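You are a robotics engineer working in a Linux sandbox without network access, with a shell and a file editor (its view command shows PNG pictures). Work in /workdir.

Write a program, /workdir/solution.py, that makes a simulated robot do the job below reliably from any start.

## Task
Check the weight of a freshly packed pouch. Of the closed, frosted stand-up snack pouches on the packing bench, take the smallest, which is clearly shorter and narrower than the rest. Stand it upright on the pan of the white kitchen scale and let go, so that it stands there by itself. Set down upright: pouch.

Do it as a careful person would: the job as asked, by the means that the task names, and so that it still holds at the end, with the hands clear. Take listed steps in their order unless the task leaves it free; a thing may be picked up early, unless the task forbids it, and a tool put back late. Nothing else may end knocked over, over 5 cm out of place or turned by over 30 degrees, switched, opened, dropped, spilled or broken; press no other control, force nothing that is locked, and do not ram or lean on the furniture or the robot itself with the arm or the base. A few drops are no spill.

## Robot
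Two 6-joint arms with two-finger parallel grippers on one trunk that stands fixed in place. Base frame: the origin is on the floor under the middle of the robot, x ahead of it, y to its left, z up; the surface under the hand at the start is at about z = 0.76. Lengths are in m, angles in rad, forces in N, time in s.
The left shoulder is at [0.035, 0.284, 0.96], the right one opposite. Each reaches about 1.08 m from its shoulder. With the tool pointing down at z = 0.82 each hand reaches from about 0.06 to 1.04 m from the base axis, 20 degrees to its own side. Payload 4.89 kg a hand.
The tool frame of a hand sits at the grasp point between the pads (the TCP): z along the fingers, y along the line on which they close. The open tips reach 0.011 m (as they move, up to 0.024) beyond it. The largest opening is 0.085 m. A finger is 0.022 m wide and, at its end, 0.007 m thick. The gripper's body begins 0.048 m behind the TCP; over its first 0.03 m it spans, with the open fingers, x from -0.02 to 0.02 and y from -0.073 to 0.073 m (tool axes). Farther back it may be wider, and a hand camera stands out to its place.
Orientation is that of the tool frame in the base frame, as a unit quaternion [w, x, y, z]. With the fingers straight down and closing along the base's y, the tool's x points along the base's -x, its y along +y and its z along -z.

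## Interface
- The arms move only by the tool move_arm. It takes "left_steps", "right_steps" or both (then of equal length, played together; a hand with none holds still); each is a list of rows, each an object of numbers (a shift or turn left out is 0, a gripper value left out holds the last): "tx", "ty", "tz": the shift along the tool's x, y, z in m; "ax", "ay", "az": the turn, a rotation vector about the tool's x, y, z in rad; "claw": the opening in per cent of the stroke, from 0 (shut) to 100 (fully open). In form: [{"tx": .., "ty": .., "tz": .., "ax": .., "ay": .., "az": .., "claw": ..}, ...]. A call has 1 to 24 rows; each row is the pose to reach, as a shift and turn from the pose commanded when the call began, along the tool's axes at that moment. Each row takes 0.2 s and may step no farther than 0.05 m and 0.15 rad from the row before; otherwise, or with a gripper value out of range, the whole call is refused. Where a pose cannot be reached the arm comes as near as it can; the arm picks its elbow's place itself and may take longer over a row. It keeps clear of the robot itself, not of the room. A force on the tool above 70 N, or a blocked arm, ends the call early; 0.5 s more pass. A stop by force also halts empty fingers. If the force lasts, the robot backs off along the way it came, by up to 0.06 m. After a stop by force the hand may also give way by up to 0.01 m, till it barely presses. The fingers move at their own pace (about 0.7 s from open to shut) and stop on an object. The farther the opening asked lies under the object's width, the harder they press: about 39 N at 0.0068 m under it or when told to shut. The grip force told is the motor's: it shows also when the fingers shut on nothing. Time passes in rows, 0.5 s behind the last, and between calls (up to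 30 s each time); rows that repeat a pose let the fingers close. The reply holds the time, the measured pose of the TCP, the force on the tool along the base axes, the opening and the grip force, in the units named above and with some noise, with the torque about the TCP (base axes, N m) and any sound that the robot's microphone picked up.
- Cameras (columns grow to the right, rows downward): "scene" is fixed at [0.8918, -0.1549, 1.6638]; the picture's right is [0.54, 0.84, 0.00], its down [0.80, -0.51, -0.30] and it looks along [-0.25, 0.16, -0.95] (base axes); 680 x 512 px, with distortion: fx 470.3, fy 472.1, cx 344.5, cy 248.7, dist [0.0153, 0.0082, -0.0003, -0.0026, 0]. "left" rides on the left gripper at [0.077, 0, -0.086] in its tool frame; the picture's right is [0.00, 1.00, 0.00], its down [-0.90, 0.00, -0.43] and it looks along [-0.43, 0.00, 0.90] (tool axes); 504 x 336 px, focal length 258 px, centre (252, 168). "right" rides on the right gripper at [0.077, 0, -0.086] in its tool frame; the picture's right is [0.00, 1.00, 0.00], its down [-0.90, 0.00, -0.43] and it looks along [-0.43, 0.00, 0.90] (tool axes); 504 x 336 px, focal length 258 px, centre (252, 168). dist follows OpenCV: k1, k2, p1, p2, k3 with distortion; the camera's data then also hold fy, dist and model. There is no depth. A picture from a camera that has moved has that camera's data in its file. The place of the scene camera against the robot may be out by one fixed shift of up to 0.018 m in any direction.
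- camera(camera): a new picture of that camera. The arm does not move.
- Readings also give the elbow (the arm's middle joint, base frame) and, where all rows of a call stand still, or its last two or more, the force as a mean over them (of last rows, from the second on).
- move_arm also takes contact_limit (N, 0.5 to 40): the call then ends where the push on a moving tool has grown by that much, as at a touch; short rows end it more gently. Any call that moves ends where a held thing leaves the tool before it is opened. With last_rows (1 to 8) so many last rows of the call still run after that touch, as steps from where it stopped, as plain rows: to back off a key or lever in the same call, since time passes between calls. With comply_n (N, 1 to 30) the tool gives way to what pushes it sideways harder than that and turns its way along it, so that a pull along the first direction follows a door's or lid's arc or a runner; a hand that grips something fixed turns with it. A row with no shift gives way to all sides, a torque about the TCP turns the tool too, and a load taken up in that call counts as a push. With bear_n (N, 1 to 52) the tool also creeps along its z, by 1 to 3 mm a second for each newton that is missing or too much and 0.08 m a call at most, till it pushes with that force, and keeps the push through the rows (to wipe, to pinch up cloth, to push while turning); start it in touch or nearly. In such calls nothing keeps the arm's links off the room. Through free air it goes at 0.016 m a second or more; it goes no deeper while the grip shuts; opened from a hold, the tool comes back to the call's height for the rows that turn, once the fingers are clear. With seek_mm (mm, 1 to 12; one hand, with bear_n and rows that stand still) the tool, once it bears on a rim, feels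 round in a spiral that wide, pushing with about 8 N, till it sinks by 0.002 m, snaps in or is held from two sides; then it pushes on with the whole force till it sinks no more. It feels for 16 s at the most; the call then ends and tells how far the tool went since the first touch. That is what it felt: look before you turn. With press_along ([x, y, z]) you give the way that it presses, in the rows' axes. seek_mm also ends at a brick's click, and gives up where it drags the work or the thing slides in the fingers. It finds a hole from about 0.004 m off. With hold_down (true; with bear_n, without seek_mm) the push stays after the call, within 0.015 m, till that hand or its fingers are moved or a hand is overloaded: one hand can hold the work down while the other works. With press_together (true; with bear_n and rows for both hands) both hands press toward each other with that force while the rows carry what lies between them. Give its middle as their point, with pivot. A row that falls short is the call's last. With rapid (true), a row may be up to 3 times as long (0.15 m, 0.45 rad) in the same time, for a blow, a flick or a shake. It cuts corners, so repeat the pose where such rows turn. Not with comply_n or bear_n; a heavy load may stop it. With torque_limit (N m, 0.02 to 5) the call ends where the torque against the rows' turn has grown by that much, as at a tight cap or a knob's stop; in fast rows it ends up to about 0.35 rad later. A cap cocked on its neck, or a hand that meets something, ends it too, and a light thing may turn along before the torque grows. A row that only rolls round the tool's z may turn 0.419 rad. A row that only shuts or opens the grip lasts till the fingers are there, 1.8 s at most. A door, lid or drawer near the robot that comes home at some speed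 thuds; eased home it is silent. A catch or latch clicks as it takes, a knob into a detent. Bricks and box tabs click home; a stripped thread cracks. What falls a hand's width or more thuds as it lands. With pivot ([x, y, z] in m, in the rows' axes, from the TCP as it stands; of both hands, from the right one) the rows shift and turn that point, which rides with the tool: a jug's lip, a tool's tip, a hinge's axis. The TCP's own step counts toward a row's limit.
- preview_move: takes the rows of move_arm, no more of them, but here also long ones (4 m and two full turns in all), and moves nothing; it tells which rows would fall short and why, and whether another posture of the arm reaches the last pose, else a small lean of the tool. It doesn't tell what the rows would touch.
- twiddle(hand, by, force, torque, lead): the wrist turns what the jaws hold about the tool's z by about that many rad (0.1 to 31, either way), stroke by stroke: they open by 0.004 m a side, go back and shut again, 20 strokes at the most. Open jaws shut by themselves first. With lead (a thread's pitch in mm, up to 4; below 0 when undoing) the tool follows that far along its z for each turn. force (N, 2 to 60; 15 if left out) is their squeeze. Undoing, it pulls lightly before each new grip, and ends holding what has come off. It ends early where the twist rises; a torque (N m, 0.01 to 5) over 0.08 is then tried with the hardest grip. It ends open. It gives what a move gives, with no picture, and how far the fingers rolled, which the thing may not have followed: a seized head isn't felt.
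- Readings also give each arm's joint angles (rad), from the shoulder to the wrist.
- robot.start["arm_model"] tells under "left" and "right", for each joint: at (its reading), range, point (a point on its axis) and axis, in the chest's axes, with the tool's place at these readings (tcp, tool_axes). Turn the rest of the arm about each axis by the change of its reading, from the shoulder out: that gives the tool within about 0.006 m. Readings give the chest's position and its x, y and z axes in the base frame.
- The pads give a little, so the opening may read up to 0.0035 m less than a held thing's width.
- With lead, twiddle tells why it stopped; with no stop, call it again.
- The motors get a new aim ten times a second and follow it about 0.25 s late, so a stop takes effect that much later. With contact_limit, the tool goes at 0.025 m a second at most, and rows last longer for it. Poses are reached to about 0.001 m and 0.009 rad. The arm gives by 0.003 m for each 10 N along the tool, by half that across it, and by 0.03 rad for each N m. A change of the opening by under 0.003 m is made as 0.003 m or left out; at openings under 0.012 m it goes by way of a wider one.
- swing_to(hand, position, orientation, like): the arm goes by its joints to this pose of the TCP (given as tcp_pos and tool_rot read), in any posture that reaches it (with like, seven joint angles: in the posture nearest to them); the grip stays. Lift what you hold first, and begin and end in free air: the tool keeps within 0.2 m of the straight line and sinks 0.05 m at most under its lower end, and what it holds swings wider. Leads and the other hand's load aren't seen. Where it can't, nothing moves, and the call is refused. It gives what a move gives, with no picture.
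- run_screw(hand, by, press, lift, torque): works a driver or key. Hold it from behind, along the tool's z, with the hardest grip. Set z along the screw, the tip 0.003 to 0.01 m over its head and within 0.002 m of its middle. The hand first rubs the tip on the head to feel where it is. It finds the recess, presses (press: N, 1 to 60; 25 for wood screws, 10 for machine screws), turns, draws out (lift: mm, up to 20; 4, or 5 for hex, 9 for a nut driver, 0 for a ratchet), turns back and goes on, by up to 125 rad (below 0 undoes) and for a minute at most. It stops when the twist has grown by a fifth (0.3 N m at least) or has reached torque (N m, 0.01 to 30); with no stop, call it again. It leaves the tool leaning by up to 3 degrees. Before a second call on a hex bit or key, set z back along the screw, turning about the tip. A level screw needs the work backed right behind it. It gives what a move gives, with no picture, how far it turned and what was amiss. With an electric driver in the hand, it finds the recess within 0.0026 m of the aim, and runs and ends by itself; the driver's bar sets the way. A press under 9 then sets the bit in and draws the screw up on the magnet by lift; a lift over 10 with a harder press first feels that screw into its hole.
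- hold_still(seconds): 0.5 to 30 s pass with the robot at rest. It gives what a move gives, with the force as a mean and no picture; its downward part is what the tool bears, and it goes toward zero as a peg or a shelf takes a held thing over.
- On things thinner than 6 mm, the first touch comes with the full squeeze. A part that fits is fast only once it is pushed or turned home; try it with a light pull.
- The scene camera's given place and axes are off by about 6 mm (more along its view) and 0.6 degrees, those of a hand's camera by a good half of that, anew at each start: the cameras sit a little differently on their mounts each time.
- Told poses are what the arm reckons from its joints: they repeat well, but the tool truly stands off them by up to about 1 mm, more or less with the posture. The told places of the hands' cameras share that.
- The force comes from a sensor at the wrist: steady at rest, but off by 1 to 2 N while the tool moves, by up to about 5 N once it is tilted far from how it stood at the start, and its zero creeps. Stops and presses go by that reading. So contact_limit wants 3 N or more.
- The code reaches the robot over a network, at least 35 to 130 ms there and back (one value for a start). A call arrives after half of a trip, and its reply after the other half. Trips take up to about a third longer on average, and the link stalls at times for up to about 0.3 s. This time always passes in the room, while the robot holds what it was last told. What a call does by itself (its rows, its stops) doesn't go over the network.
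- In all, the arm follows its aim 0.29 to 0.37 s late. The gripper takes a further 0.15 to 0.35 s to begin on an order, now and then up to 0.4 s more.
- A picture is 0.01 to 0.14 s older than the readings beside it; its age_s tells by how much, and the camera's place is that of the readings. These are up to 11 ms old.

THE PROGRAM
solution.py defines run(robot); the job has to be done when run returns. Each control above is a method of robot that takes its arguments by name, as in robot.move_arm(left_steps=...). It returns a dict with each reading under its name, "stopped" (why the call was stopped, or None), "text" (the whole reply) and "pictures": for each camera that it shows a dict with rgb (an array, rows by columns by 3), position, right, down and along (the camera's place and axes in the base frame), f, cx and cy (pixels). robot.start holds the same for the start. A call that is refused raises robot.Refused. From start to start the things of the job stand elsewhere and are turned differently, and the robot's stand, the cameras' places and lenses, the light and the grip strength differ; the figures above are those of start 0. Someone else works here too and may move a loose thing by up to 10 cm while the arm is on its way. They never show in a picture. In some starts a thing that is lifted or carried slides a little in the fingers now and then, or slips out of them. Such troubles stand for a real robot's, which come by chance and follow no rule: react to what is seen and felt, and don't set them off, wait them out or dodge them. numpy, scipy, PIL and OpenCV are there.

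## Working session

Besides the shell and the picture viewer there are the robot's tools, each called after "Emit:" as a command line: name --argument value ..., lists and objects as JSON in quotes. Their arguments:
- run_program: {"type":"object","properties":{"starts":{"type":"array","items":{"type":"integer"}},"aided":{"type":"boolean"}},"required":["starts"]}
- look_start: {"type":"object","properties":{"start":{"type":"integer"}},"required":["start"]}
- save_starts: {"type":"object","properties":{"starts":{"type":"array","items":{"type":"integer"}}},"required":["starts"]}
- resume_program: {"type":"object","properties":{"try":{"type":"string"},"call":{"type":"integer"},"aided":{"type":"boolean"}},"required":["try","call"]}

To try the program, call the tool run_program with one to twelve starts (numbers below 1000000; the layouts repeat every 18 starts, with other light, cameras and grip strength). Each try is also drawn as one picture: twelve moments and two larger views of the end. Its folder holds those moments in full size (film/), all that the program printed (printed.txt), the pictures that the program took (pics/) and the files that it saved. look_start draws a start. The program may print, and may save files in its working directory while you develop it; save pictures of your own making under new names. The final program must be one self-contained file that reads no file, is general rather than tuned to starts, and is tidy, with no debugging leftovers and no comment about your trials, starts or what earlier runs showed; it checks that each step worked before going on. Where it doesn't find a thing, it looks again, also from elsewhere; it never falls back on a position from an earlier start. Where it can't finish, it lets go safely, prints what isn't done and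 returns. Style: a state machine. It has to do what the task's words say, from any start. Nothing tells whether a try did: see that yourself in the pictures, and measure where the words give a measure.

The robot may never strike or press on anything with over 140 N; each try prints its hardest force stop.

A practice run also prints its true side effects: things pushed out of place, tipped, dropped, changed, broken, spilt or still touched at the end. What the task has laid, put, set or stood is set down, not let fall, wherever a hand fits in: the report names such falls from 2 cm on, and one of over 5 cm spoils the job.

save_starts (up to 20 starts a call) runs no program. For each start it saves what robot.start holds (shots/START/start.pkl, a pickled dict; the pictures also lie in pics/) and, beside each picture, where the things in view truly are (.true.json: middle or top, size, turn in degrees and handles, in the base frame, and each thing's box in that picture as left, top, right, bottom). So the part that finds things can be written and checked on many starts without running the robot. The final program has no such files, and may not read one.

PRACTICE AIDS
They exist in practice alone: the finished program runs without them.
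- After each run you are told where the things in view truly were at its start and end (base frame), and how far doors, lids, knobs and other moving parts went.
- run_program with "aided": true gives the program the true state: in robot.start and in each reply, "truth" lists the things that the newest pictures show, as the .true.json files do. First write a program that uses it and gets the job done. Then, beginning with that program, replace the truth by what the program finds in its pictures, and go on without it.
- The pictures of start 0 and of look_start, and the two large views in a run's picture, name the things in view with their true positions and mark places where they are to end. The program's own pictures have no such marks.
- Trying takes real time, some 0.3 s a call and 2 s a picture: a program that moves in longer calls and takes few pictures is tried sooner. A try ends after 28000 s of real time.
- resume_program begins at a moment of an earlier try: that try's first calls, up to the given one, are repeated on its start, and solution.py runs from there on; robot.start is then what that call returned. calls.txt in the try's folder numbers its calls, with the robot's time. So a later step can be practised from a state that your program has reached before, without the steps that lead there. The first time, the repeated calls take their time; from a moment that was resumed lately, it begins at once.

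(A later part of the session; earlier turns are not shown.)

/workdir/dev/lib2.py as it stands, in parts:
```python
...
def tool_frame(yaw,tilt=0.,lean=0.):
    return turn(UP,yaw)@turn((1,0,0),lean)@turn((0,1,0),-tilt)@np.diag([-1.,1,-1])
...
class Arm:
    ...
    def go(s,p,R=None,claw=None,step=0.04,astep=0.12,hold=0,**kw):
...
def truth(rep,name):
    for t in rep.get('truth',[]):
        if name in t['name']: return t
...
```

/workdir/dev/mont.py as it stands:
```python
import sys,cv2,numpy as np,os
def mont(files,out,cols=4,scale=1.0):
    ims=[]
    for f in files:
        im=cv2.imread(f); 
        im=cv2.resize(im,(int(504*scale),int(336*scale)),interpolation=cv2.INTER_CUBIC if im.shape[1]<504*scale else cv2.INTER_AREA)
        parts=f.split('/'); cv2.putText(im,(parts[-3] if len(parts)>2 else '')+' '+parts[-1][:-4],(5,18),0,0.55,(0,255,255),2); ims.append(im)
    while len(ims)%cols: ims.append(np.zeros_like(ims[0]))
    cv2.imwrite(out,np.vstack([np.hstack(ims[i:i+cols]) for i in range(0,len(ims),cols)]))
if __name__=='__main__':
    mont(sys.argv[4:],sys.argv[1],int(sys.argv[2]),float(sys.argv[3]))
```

Emit:
run_program --starts '[3,8,2,15]' --aided true

```text
start 3: the program ran to its end; ended at 146 s after 86 calls; force stops 0; side effects: none; picture: runs/007_start3/film.png
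truly, at the start (base frame, m): small unlabelled pink wafer roll pouch middle [0.769, -0.017, 0.827], turned 165.0 degrees; kitchen scale pan top [0.566, 0.05, 0.778], turned -90.0 degrees; mains lead plug middle [0.687, 0.403, 0.767], turned -128.0 degrees; kitchen scale tare button middle [0.462, -0.005, 0.779], slid to -0.0 (shut 0.0, open 0.002); charging cable tip middle [0.814, 0.284, 0.763], turned -122.0 degrees; memo pad middle [0.729, -0.22, 0.764], turned -110.0 degrees; kitchen scale middle [0.548, 0.05, 0.769], turned -90.0 degrees; charging cable middle [0.774, 0.466, 0.763]; clear wrapper middle [0.771, -0.189, 0.76], its own corners [[0.738, -0.151, 0.76], [0.73, -0.22, 0.76], [0.805, -0.228, 0.76], [0.812, -0.159, 0.76]], 100% lying open; mains lead middle [0.784, 0.506, 0.763]
truly, at the end (base frame, m): small unlabelled pink wafer roll pouch middle [0.584, 0.044, 0.845]; kitchen scale middle [0.548, 0.05, 0.769], turned -90.0 degrees; kitchen scale tare button middle [0.462, -0.005, 0.779], slid to -0.0 (shut 0.0, open 0.002); clear wrapper middle [0.771, -0.189, 0.76], its own corners [[0.738, -0.151, 0.76], [0.73, -0.22, 0.76], [0.805, -0.228, 0.76], [0.812, -0.159, 0.76]], 100% lying open; memo pad middle [0.729, -0.22, 0.764], turned -110.0 degrees; charging cable tip middle [0.814, 0.284, 0.763], turned -122.0 degrees; spiral biscuit middle [1.005, -0.036, 0.78], turned 79.0 degrees; spiral biscuit middle [1.002, -0.087, 0.791], turned 128.0 degrees; spiral biscuit middle [1.019, -0.061, 0.801], turned 151.0 degrees; spiral biscuit middle [1.017, -0.02, 0.784], turned -38.0 degrees; spiral biscuit middle [1.001, -0.09, 0.778], turned -111.0 degrees; spiral biscuit middle [1.026, -0.054, 0.796], turned 114.0 degrees; spiral biscuit middle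 [1.011, -0.07, 0.77], turned -115.0 degrees; spiral biscuit middle [1.028, -0.087, 0.805], turned -81.0 degrees; spiral biscuit middle [1.007, -0.113, 0.777], turned 137.0 degrees; spiral biscuit middle [1.031, -0.02, 0.778], turned 174.0 degrees
truly, parts that move: kitchen scale tare button slides from 0 (shut) to 2 (open) mm: -0 at the start, -0 to -0 on the way, -0 at the end
ot [0.6468, 0.0233, 0.9965] F [0.8, -0.5, -0.8] None op 0.0601 0.1 None t 146.4 []
                                                                                                                                                                                                                                                                                                                                                                                                                                                                                                                                                                                                                                                                                                                                                                                                                                                                                                                                                                                                                                                                                                                                                                                                                                                                                                                                                                                                                                                                                                                                                            
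RES tilt 20 depth 12: shut(3 -0 56|19) up(2 -1 58|19) over(3 -0 58|19)(3 -0 58|19)(3 -0 58|19) down(3 -0 56|19) open(3 -0 56|0)
RES tilt 0 depth 5: shut(0 -1 63|19) up(-1 -0 87|20) over(16 -1 91|20)(8 0 90|19)(8 0 90|19) down(9 -5 67|19) open(13 14 63|0)
RES tilt 0 depth 12: shut(0 0 57|20) up(8 2 99|18) LOST(8 2 99|18) open(8 2 99|0)
RES tilt 0 depth 0: shut(-1 -0 67|19) up(-2 2 67|19) over(-1 1 66|19)(-1 2 66|19)(-2 1 67|20) down(-0 1 67|19) open(-1 3 68|0)
RES tilt 20 depth 0: shut(2 0 68|20) up(8 -1 67|20) over(-8 -2 73|20)(-7 0 74|19)(-7 2 75|19) down(-5 -4 68|19) open(-13 -6 68|0)
RES tilt 20 depth 5: shut(1 -1 63|20) up(-11 0 105|19) LOST(-11 0 105|19) open(-11 0 105|0)
RES tilt 20 depth -5: shut(-1 -0 73|20) up(5 0 72|19) over(5 0 74|20)(5 0 74|19)(6 1 74|20) down(5 -1 72|19) open(7 -0 73|0)
RES tilt 35 depth 0: shut(0 0 67|19) up(14 1 92|18) over(-65 1 92|20) LOST(-65 1 92|20) open(-66 3 92|0)

start 8: the program ran to its end; ended at 177 s after 97 calls; force stops 0; side effects: none; picture: runs/007_start8/film.png
truly, at the start (base frame, m): small unlabelled pink wafer roll pouch middle [0.761, 0.019, 0.827], turned -155.0 degrees; kitchen scale pan top [0.549, 0.1, 0.778], turned -90.0 degrees; memo pad middle [0.729, -0.17, 0.764], turned -110.0 degrees; clear wrapper middle [0.771, -0.14, 0.76], its own corners [[0.738, -0.101, 0.76], [0.73, -0.17, 0.76], [0.805, -0.178, 0.76], [0.812, -0.109, 0.76]], 100% lying open; mains lead plug middle [0.687, 0.453, 0.767], turned -128.0 degrees; tea carton flap middle [0.877, -0.288, 0.768], turned to 52.0 degrees (shut 0.0, open 88.0); charging cable middle [0.774, 0.516, 0.763]; charging cable tip middle [0.814, 0.334, 0.763], turned -122.0 degrees; mains lead middle [0.784, 0.556, 0.763]; tea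 carton middle [0.943, -0.284, 0.772], turned 94.0 degrees; jelly cup middle [0.955, -0.214, 0.772], turned -90.0 degrees; foil tea packet middle [0.945, -0.283, 0.77], turned 94.0 degrees; mains lead connector middle [0.697, 0.671, 0.766], turned 90.0 degrees; kitchen scale tare button middle [0.445, 0.045, 0.779], slid to -0.0 (shut 0.0, open 0.002); kitchen scale middle [0.531, 0.1, 0.769], turned -90.0 degrees
truly, at the end (base frame, m): small unlabelled pink wafer roll pouch middle [0.765, 0.021, 0.827]; kitchen scale pan top [0.549, 0.1, 0.778], turned -90.0 degrees; clear wrapper middle [0.771, -0.14, 0.76], its own corners [[0.738, -0.101, 0.76], [0.73, -0.17, 0.76], [0.805, -0.178, 0.76], [0.812, -0.109, 0.76]], 100% lying open; memo pad middle [0.729, -0.17, 0.764], turned -110.0 degrees; spiral biscuit middle [1.002, -0.037, 0.791], turned 128.0 degrees; spiral biscuit middle [1.005, 0.014, 0.78], turned 79.0 degrees; spiral biscuit middle [1.019, -0.011, 0.801], turned 151.0 degrees; spiral biscuit middle [1.001, -0.04, 0.778], turned -111.0 degrees; kitchen scale middle [0.531, 0.1, 0.769], turned -90.0 degrees; spiral biscuit middle [1.017, 0.03, 0.784], turned -38.0 degrees; spiral biscuit middle [1.026, -0.004, 0.796], turned 114.0 degrees; spiral biscuit middle [1.028, -0.037, 0.805], turned -81.0 degrees; spiral biscuit middle [1.011, -0.021, 0.77], turned -115.0 degrees; spiral biscuit middle [1.007, -0.063, 0.777], turned 137.0 degrees; spiral biscuit middle [1.031, 0.03, 0.778], turned 174.0 degrees; spiral biscuit middle [1.039, -0.007, 0.791], turned -77.0 degrees
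truly, parts that move: tea carton flap turns from 0 (shut) to 88 (open) degrees: 52 at the start, 52 to 52 on the way, 52 at the end; kitchen scale tare button slides from 0 (shut) to 2 (open) mm: -0 at the start, -0 to -0 on the way, -0 at the end
                                                                                                                                                                                                                                                                                                                                                                                                                                                                                                                                                                                                                                                                                                                                                                                                                                                                                                                                                                                                                                                                                                                                                                                                                                                                                                                                                                                                                                                                                                                                        
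RES tilt 0 depth 5: shut(2 0 62|33) up(3 -0 62|33) over(9 2 62|33)(13 -2 63|33)(15 -1 66|34) down(14 -2 62|33) open(25 -2 63|0)
RES tilt 0 depth 12: shut(2 -0 57|34) up(1 -0 59|33) over(3 -4 59|33)(4 -3 59|33)(3 -6 59|34) down(1 0 58|33) open(-7 -1 56|0)
RES tilt 0 depth 0: shut(0 0 69|33) up(-1 -0 73|33) over(2 2 74|33)(1 0 74|33)(2 0 74|34) down(3 -0 69|33) open(5 -0 68|0)
RES tilt 20 depth 0: shut(0 0 68|33) up(1 -0 69|33) over(12 -2 69|33)(12 -0 69|32)(11 0 69|33) down(5 2 65|32) open(14 4 68|0)
RES tilt 20 depth 5: shut(0 0 63|33) up(-1 -1 64|33) over(-1 2 64|34)(-2 1 64|32)(-1 -0 64|33) down(-1 -0 63|33) open(-3 0 63|0)
RES tilt 20 depth -5: shut(-0 -1 72|33) up(3 -0 73|33) over(-0 -3 71|32)(-4 -0 69|32)(-4 -1 70|32) down(-2 -0 68|33) open(-3 3 73|0)
RES tilt 35 depth 0: shut(1 -0 68|32) up(3 -0 70|33) over(5 2 69|33)(4 0 69|33)(5 -0 69|33) down(7 0 67|33) open(11 2 68|0)
RES tilt 20 depth 12: shut(0 -1 57|33) up(-2 -1 59|33) over(-1 -2 59|33)(1 -0 59|33)(3 2 59|33) down(4 -1 57|33) open(4 0 56|0)

start 2: the program ran to its end; ended at 96 s after 56 calls; force stops 0; side effects: pink pouch tipped; pink pouch was dropped, not set down; small unlabelled pink wafer roll pouch was let fall 7 cm into its place; picture: runs/007_start2/film.png
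truly, at the start (base frame, m): small unlabelled pink wafer roll pouch middle [0.795, -0.104, 0.827], turned 9.0 degrees; kitchen scale pan top [0.692, 0.05, 0.778], turned -90.0 degrees; kitchen scale tare button middle [0.588, -0.005, 0.779], slid to -0.0 (shut 0.0, open 0.002); kitchen scale middle [0.674, 0.05, 0.769], turned -90.0 degrees; memo pad middle [0.779, -0.22, 0.764], turned -110.0 degrees; clear wrapper middle [0.821, -0.19, 0.76], its own corners [[0.788, -0.151, 0.76], [0.78, -0.22, 0.76], [0.855, -0.228, 0.76], [0.862, -0.159, 0.76]], 100% lying open
truly, at the end (base frame, m): small unlabelled pink wafer roll pouch middle [0.767, -0.119, 0.775]; kitchen scale pan top [0.692, 0.05, 0.778], turned -90.0 degrees; clear wrapper middle [0.821, -0.19, 0.76], its own corners [[0.788, -0.151, 0.76], [0.78, -0.22, 0.76], [0.855, -0.228, 0.76], [0.862, -0.159, 0.76]], 100% lying open; memo pad middle [0.779, -0.22, 0.764], turned -110.0 degrees; kitchen scale middle [0.674, 0.05, 0.769], turned -90.0 degrees; kitchen scale tare button middle [0.588, -0.005, 0.779], slid to -0.0 (shut 0.0, open 0.002); spiral biscuit middle [1.052, -0.087, 0.791], turned 128.0 degrees; tea carton flap middle [0.927, -0.338, 0.768], turned to 52.0 degrees (shut 0.0, open 88.0); jelly cup middle [1.005, -0.264, 0.772], turned -90.0 degrees; spiral biscuit middle [1.051, -0.09, 0.778], turned -111.0 degrees; spiral biscuit middle [1.057, -0.113, 0.777], turned 137.0 degrees; spiral biscuit middle [1.069, -0.061, 0.801], turned 151.0 degrees; spiral biscuit middle [1.078, -0.087, 0.805], turned -81.0 degrees; spiral biscuit middle [1.055, -0.036, 0.78], turned 79.0 degrees; spiral biscuit middle [1.061, -0.071, 0.77], turned -115.0 degrees; spiral biscuit middle [1.076,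 -0.054, 0.796], turned 114.0 degrees
truly, parts that move: kitchen scale tare button slides from 0 (shut) to 2 (open) mm: -0 at the start, -0 to -0 on the way, -0 at the end; tea carton flap turns from 0 (shut) to 88 (open) degrees: 52 at the start, 52 to 52 on the way, 52 at the end
 commanded pose is now the measured one
go right [ 0.7863 -0.0888  0.9326] got [0.7863, -0.0886, 0.9328] F [0.2, 0.0, 0.1] [0.28, -0.01, 0.04] op 0.0595 0.1 None t 92.6 []
go right [ 0.7863 -0.0888  0.9926] got [0.7861, -0.0887, 0.9924] F [0.3, 0.3, 0.1] None op 0.0595 0.0 None t 93.8 []
go right [ 0.767 -0.119  0.99 ] got [0.7667, -0.1195, 0.9898] F [0.6, -0.3, 0.2] None op 0.0689 0.0 None t 95.5 []
                                                                                                                                                                                                                                                                                                                                                                                                                                                                                                                                                                                                                                                                                                                                                                                                                                                                                                                                                                                                                                                                                                                                                                                                                                                                                                                                                                                                                                                                                                                                                            
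RES tilt 20 depth 5: shut(-3 0 62|38) up(-2 0 65|38) over(-5 4 63|38)(-2 0 62|38)(-0 -1 61|38) down(1 2 60|38) open(9 3 63|0)
RES tilt 20 depth -5: shut(0 1 73|38) up(5 -2 97|36) LOST(5 -2 97|36) open(5 -2 97|0)
RES tilt 35 depth 0: shut(4 0 67|38) up(17 -1 70|38) over(15 -5 68|38)(16 -3 67|38)(16 -3 67|38) down(8 -0 63|38) open(23 1 68|0)
RES tilt 20 depth 12: shut(10 1 51|38) up(18 5 45|39) over(8 1 52|38)(10 -1 53|39)(9 -0 53|38) down(8 -0 54|38) open(9 -1 56|0)
RES tilt 0 depth 5: shut(1 -0 63|39) up(7 -1 69|38) over(-24 -27 158|35) LOST(-24 -27 158|35) open(-24 -27 158|0)
RES TIPPED

start 15: the program ran to its end; ended at 168 s after 97 calls; force stops 0; side effects: none; picture: runs/007_start15/film.png
truly, at the start (base frame, m): small unlabelled pink wafer roll pouch middle [0.773, 0.009, 0.828], turned 172.0 degrees; kitchen scale pan top [0.605, 0.1, 0.778], turned -90.0 degrees; memo pad middle [0.729, -0.17, 0.764], turned -110.0 degrees; clear wrapper middle [0.771, -0.14, 0.76], its own corners [[0.738, -0.101, 0.76], [0.73, -0.17, 0.76], [0.805, -0.178, 0.76], [0.812, -0.109, 0.76]], 100% lying open; kitchen scale tare button middle [0.501, 0.045, 0.779], slid to -0.0 (shut 0.0, open 0.002); kitchen scale middle [0.587, 0.1, 0.769], turned -90.0 degrees; tea carton flap middle [0.877, -0.288, 0.768], turned to 52.0 degrees (shut 0.0, open 88.0); mains lead plug middle [0.687, 0.453, 0.767], turned -128.0 degrees; jelly cup middle [0.955, -0.214, 0.772], turned -90.0 degrees
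truly, at the end (base frame, m): small unlabelled pink wafer roll pouch middle [0.801, 0.01, 0.827]; kitchen scale pan top [0.605, 0.1, 0.778], turned -90.0 degrees; clear wrapper middle [0.771, -0.14, 0.76], its own corners [[0.738, -0.101, 0.76], [0.73, -0.17, 0.76], [0.805, -0.178, 0.76], [0.812, -0.109, 0.76]], 100% lying open; memo pad middle [0.729, -0.17, 0.764], turned -110.0 degrees; kitchen scale middle [0.587, 0.1, 0.769], turned -90.0 degrees; spiral biscuit middle [1.002, -0.037, 0.791], turned 128.0 degrees; spiral biscuit middle [1.005, 0.014, 0.78], turned 79.0 degrees; spiral biscuit middle [1.019, -0.011, 0.801], turned 151.0 degrees; spiral biscuit middle [1.001, -0.04, 0.778], turned -111.0 degrees; spiral biscuit middle [1.017, 0.03, 0.784], turned -38.0 degrees; spiral biscuit middle [1.026, -0.004, 0.796], turned 114.0 degrees; spiral biscuit middle [1.028, -0.037, 0.805], turned -81.0 degrees; spiral biscuit middle [1.007, -0.063, 0.777], turned 137.0 degrees; spiral biscuit middle [1.011, -0.021, 0.77], turned -115.0 degrees; spiral biscuit middle [1.024, -0.013, 0.782], turned 90.0 degrees; spiral biscuit middle [1.043, -0.038, 0.805], turned 59.0 degrees
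truly, parts that move: kitchen scale tare button slides from 0 (shut) to 2 (open) mm: -0 at the start, -0 to -0 on the way, -0 at the end; tea carton flap turns from 0 (shut) to 88 (open) degrees: 52 at the start, 52 to 52 on the way, 52 at the end
                                                                                                                                                                                                                                                                                                                                                                                                                                                                                                                                                                                                                                                                                                                                                                                                                                                                                                                                                                                                                                                                                                                                                                                                                                                                                                                                                                                                                                                                                                                                          
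RES tilt 0 depth 5: shut(2 -1 63|33) up(3 -1 63|33) over(-10 1 70|33)(-9 1 70|33)(-9 1 70|33) down(-11 -1 64|33) open(-21 0 63|0)
RES tilt 0 depth 12: shut(0 -1 57|33) up(-2 -1 59|33) over(-6 1 61|33)(-2 3 60|33)(0 4 61|33) down(-3 3 57|33) open(-10 4 56|0)
RES tilt 0 depth 0: shut(1 0 68|33) up(1 0 71|33) over(1 2 70|34)(2 1 70|34)(3 0 70|34) down(2 0 68|33) open(3 0 68|0)
RES tilt 20 depth 0: shut(0 0 68|33) up(2 0 68|33) over(6 -1 68|33)(6 -0 68|33)(6 -0 67|33) down(10 0 65|33) open(16 -1 68|0)
RES tilt 20 depth 5: shut(0 0 62|33) up(2 0 63|32) over(3 1 62|33)(6 1 60|33)(5 1 60|33) down(6 -0 59|32) open(15 0 63|0)
RES tilt 20 depth -5: shut(0 0 72|33) up(0 0 74|33) over(-2 -0 73|32)(-2 1 73|33)(-2 1 73|33) down(-3 1 72|33) open(-5 2 73|0)
RES tilt 35 depth 0: shut(-1 -0 68|33) up(-2 -0 72|33) over(-18 0 63|34)(-5 0 73|34)(-5 0 75|33) down(-4 0 68|33) open(-12 1 68|0)
RES tilt 20 depth 12: shut(-2 -2 57|34) up(-10 -2 59|33) over(-4 -8 58|34)(-6 -7 57|34)(-7 -4 58|34) down(17 4 62|33) open(28 5 57|0)
```

```bash
cd /workdir; tail -8 runs/007_start2/calls.txt; grep -n -B6 -A3 "left the tool" runs/007_start2/printed.txt | cut -c1-200 | grep -E "go |stopped"; cat > dev/e5.py <<'EOF'
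def run(robot):
    a,b=[Arm(robot,h) for h in('right','left')]
    t=truth(robot.start,'wafer roll pouch'); print(t); c=np.array(t['centre'])
    a.go([c[0],c[1],0.93],tool_frame(0),claw=100); robot.camera(camera='right')
    a.go([c[0]+0.05,c[1],0.93],tool_frame(0)); robot.camera(camera='right')
    for y in (-30,20,70):
        y=np.radians(y); u=np.array([np.cos(y),np.sin(y),0])
        a.go([*(c-0.10*u)[:2],0.90],tool_frame(y,np.radians(35))); robot.camera(camera='right')
    a.go([0.5,-0.4,1.0],tool_frame(0)); robot.camera(camera='scene')
EOF
cat dev/vis.py dev/lib2.py dev/e5.py > solution.py
```

```text
49 83.1 s move_arm
50 85.7 s move_arm
51 87.6 s move_arm
52 90.5 s move_arm
53 92.6 s move_arm
54 93.8 s move_arm
55 95.5 s move_arm
56 95.6 s camera
9-go right [0.692 0.05  0.908] got [0.6921, 0.0508, 0.9081] F [0.6, -0.2, -0.2] [0.6, -0.21, -0.25] op 0.0601 0.0 None t 23.6 []
10-go right [0.692 0.05  0.968] got [0.6917, 0.0507, 0.9678] F [1.0, -0.4, -1.3] None op 0.0601 0.1 None t 24.8 []
11-go right [0.7   0.054 0.99 ] got [0.7001, 0.0545, 0.9897] F [0.2, 0.2, -0.5] None op 0.0681 0.1 None t 26.5 []
12-go right [0.7   0.054 0.968] got [0.6999, 0.0544, 0.9682] F [0.6, 0.0, -0.9] None op 0.0681 0.0 None t 27.9 []
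13-go right [0.7   0.054 0.918] got [0.7001, 0.0547, 0.9182] F [0.7, 0.6, -0.8] None op 0.0507 0.2 None t 29.4 []
14-go right [0.7   0.054 0.918] got [0.6999, 0.0549, 0.918] F [0.8, 0.3, -0.8] [0.69, 0.07, -0.75] op 0.0013 38.2 None t 31.5 []
15:go right [0.7   0.054 0.942] got [0.6995, 0.0546, 0.9424] F [0.9, 0.0, -0.8] [0.92, -0.14, -0.92] op 0.0 35.7 stopped in row 6 (right hand): the held thing left the tool; the commanded pose is now 
38:stopped in row 6 (right hand): the held thing left the tool; the commanded pose is now the measured one
39-go right [0.6995 0.0546 0.9424] got [0.6995, 0.0546, 0.9423] F [1.0, -0.1, -1.3] [1.05, 0.0, -0.92] op 0.0601 0.0 None t 35.7 []
40-go right [0.6995 0.0546 1.0024] got [0.6994, 0.0545, 1.0017] F [0.9, -0.5, -0.9] None op 0.0601 0.0 None t 36.8 []
41-go right [0.705 0.054 0.99 ] got [0.7046, 0.0536, 0.9905] F [0.2, -0.1, -0.1] None op 0.0681 0.1 None t 38.5 []
58-go right [0.692 0.05  0.961] got [0.6917, 0.0501, 0.9608] F [0.9, -0.1, -0.4] None op 0.0595 0.1 None t 79.1 []
59-go right [0.701 0.05  0.99 ] got [0.7008, 0.0499, 0.9901] F [0.8, -0.4, -0.2] None op 0.0684 0.2 None t 80.3 []
60-go right [0.701 0.05  0.958] got [0.7004, 0.0499, 0.9585] F [-0.4, -0.6, 0.7] None op 0.0684 0.0 None t 81.6 []
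61-go right [0.701 0.05  0.908] got [0.7011, 0.0499, 0.9088] F [0.3, -0.3, 0.5] None op 0.0515 0.1 None t 83.1 []
62-go right [0.701 0.05  0.908] got [0.7011, 0.0499, 0.9084] F [0.4, 0.0, 0.3] [0.3, -0.05, 0.31] op 0.0013 38.6 None t 85.7 []
63-go right [0.701 0.05  0.932] got [0.701, 0.0501, 0.9321] F [0.6, 0.1, -1.2] [0.42, 0.16, -0.89] op 0.0013 38.2 None t 87.6 []
64:go right [ 0.795 -0.104  0.932] got [0.7863, -0.0888, 0.9326] F [0.2, 0.4, 0.2] None op 0.0 35.2 stopped in row 12 (right hand): the held thing left the tool; the commanded pose is now the measured
85:stopped in row 12 (right hand): the held thing left the tool; the commanded pose is now the measured one
86-go right [ 0.7863 -0.0888  0.9326] got [0.7863, -0.0886, 0.9328] F [0.2, 0.0, 0.1] [0.28, -0.01, 0.04] op 0.0595 0.1 None t 92.6 []
87-go right [ 0.7863 -0.0888  0.9926] got [0.7861, -0.0887, 0.9924] F [0.3, 0.3, 0.1] None op 0.0595 0.0 None t 93.8 []
88-go right [ 0.767 -0.119  0.99 ] got [0.7667, -0.1195, 0.9898] F [0.6, -0.3, 0.2] None op 0.0689 0.0 None t 95.5 []
```

Emit:
resume_program --try "007_start2" --call 56 --aided true

```text
start 2: the program ran to its end; ended at 109 s after 12 calls; force stops 0; side effects: pink pouch tipped; pink pouch was dropped, not set down; small unlabelled pink wafer roll pouch was let fall 7 cm into its place; picture: runs/008_start2/film.png
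truly, at the start (base frame, m): small unlabelled pink wafer roll pouch middle [0.795, -0.104, 0.827], turned 9.0 degrees; kitchen scale pan top [0.692, 0.05, 0.778], turned -90.0 degrees; kitchen scale tare button middle [0.588, -0.005, 0.779], slid to -0.0 (shut 0.0, open 0.002); kitchen scale middle [0.674, 0.05, 0.769], turned -90.0 degrees; memo pad middle [0.779, -0.22, 0.764], turned -110.0 degrees; clear wrapper middle [0.821, -0.19, 0.76], its own corners [[0.788, -0.151, 0.76], [0.78, -0.22, 0.76], [0.855, -0.228, 0.76], [0.862, -0.159, 0.76]], 100% lying open
truly, at the end (base frame, m): small unlabelled pink wafer roll pouch middle [0.767, -0.119, 0.775]; kitchen scale pan top [0.692, 0.05, 0.778], turned -90.0 degrees; memo pad middle [0.779, -0.22, 0.764], turned -110.0 degrees
truly, parts that move: kitchen scale tare button slides from 0 (shut) to 2 (open) mm: -0 at the start, -0 to -0 on the way, -0 at the end; tea carton flap turns from 0 (shut) to 88 (open) degrees: 52 at the start, 52 to 52 on the way, 52 at the end
{'name': 'small unlabelled pink wafer roll pouch', 'centre': [0.767, -0.119, 0.775], 'corners': [[0.836, -0.18, 0.771], [0.815, -0.047, 0.776], [0.703, -0.057, 0.775], [0.715, -0.191, 0.769]], 'top_z': 0.796}
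go right [ 0.767 -0.119  0.93 ] got [0.7671, -0.1188, 0.9301] F [0.1, -0.1, 0.5] None op 0.0853 0.1 None t 97.4 []
go right [ 0.817 -0.119  0.93 ] got [0.8171, -0.1198, 0.9298] F [0.0, 0.0, 0.5] None op 0.0853 0.1 None t 98.6 []
go right [ 0.6804 -0.069   0.9   ] got [0.6802, -0.0696, 0.9001] F [-0.6, 0.7, -1.2] None op 0.0853 0.2 None t 100.9 []
go right [ 0.673  -0.1532  0.9   ] got [0.6736, -0.1531, 0.9002] F [1.7, 0.3, -1.4] None op 0.0853 0.1 None t 103.4 []
go right [ 0.7328 -0.213   0.9   ] got [0.7328, -0.2127, 0.9] F [1.8, -0.2, -1.4] None op 0.0853 0.1 None t 105.8 []
go right [ 0.5 -0.4  1. ] got [0.5005, -0.4003, 1.0008] F [0.5, 0.1, -0.4] None op 0.0853 0.1 None t 109.1 []
```

```bash
cd /workdir; ls runs/008_start2/pics/*.png; python3 dev/mont.py pics/a.png 3 1.3 $(ls runs/008_start2/pics/*.png | tail -6)
```

```text
runs/008_start2/pics/072_right.png
runs/008_start2/pics/075_right.png
runs/008_start2/pics/077_right.png
runs/008_start2/pics/080_right.png
runs/008_start2/pics/082_right.png
runs/008_start2/pics/084_right.png
runs/008_start2/pics/087_scene.png
```

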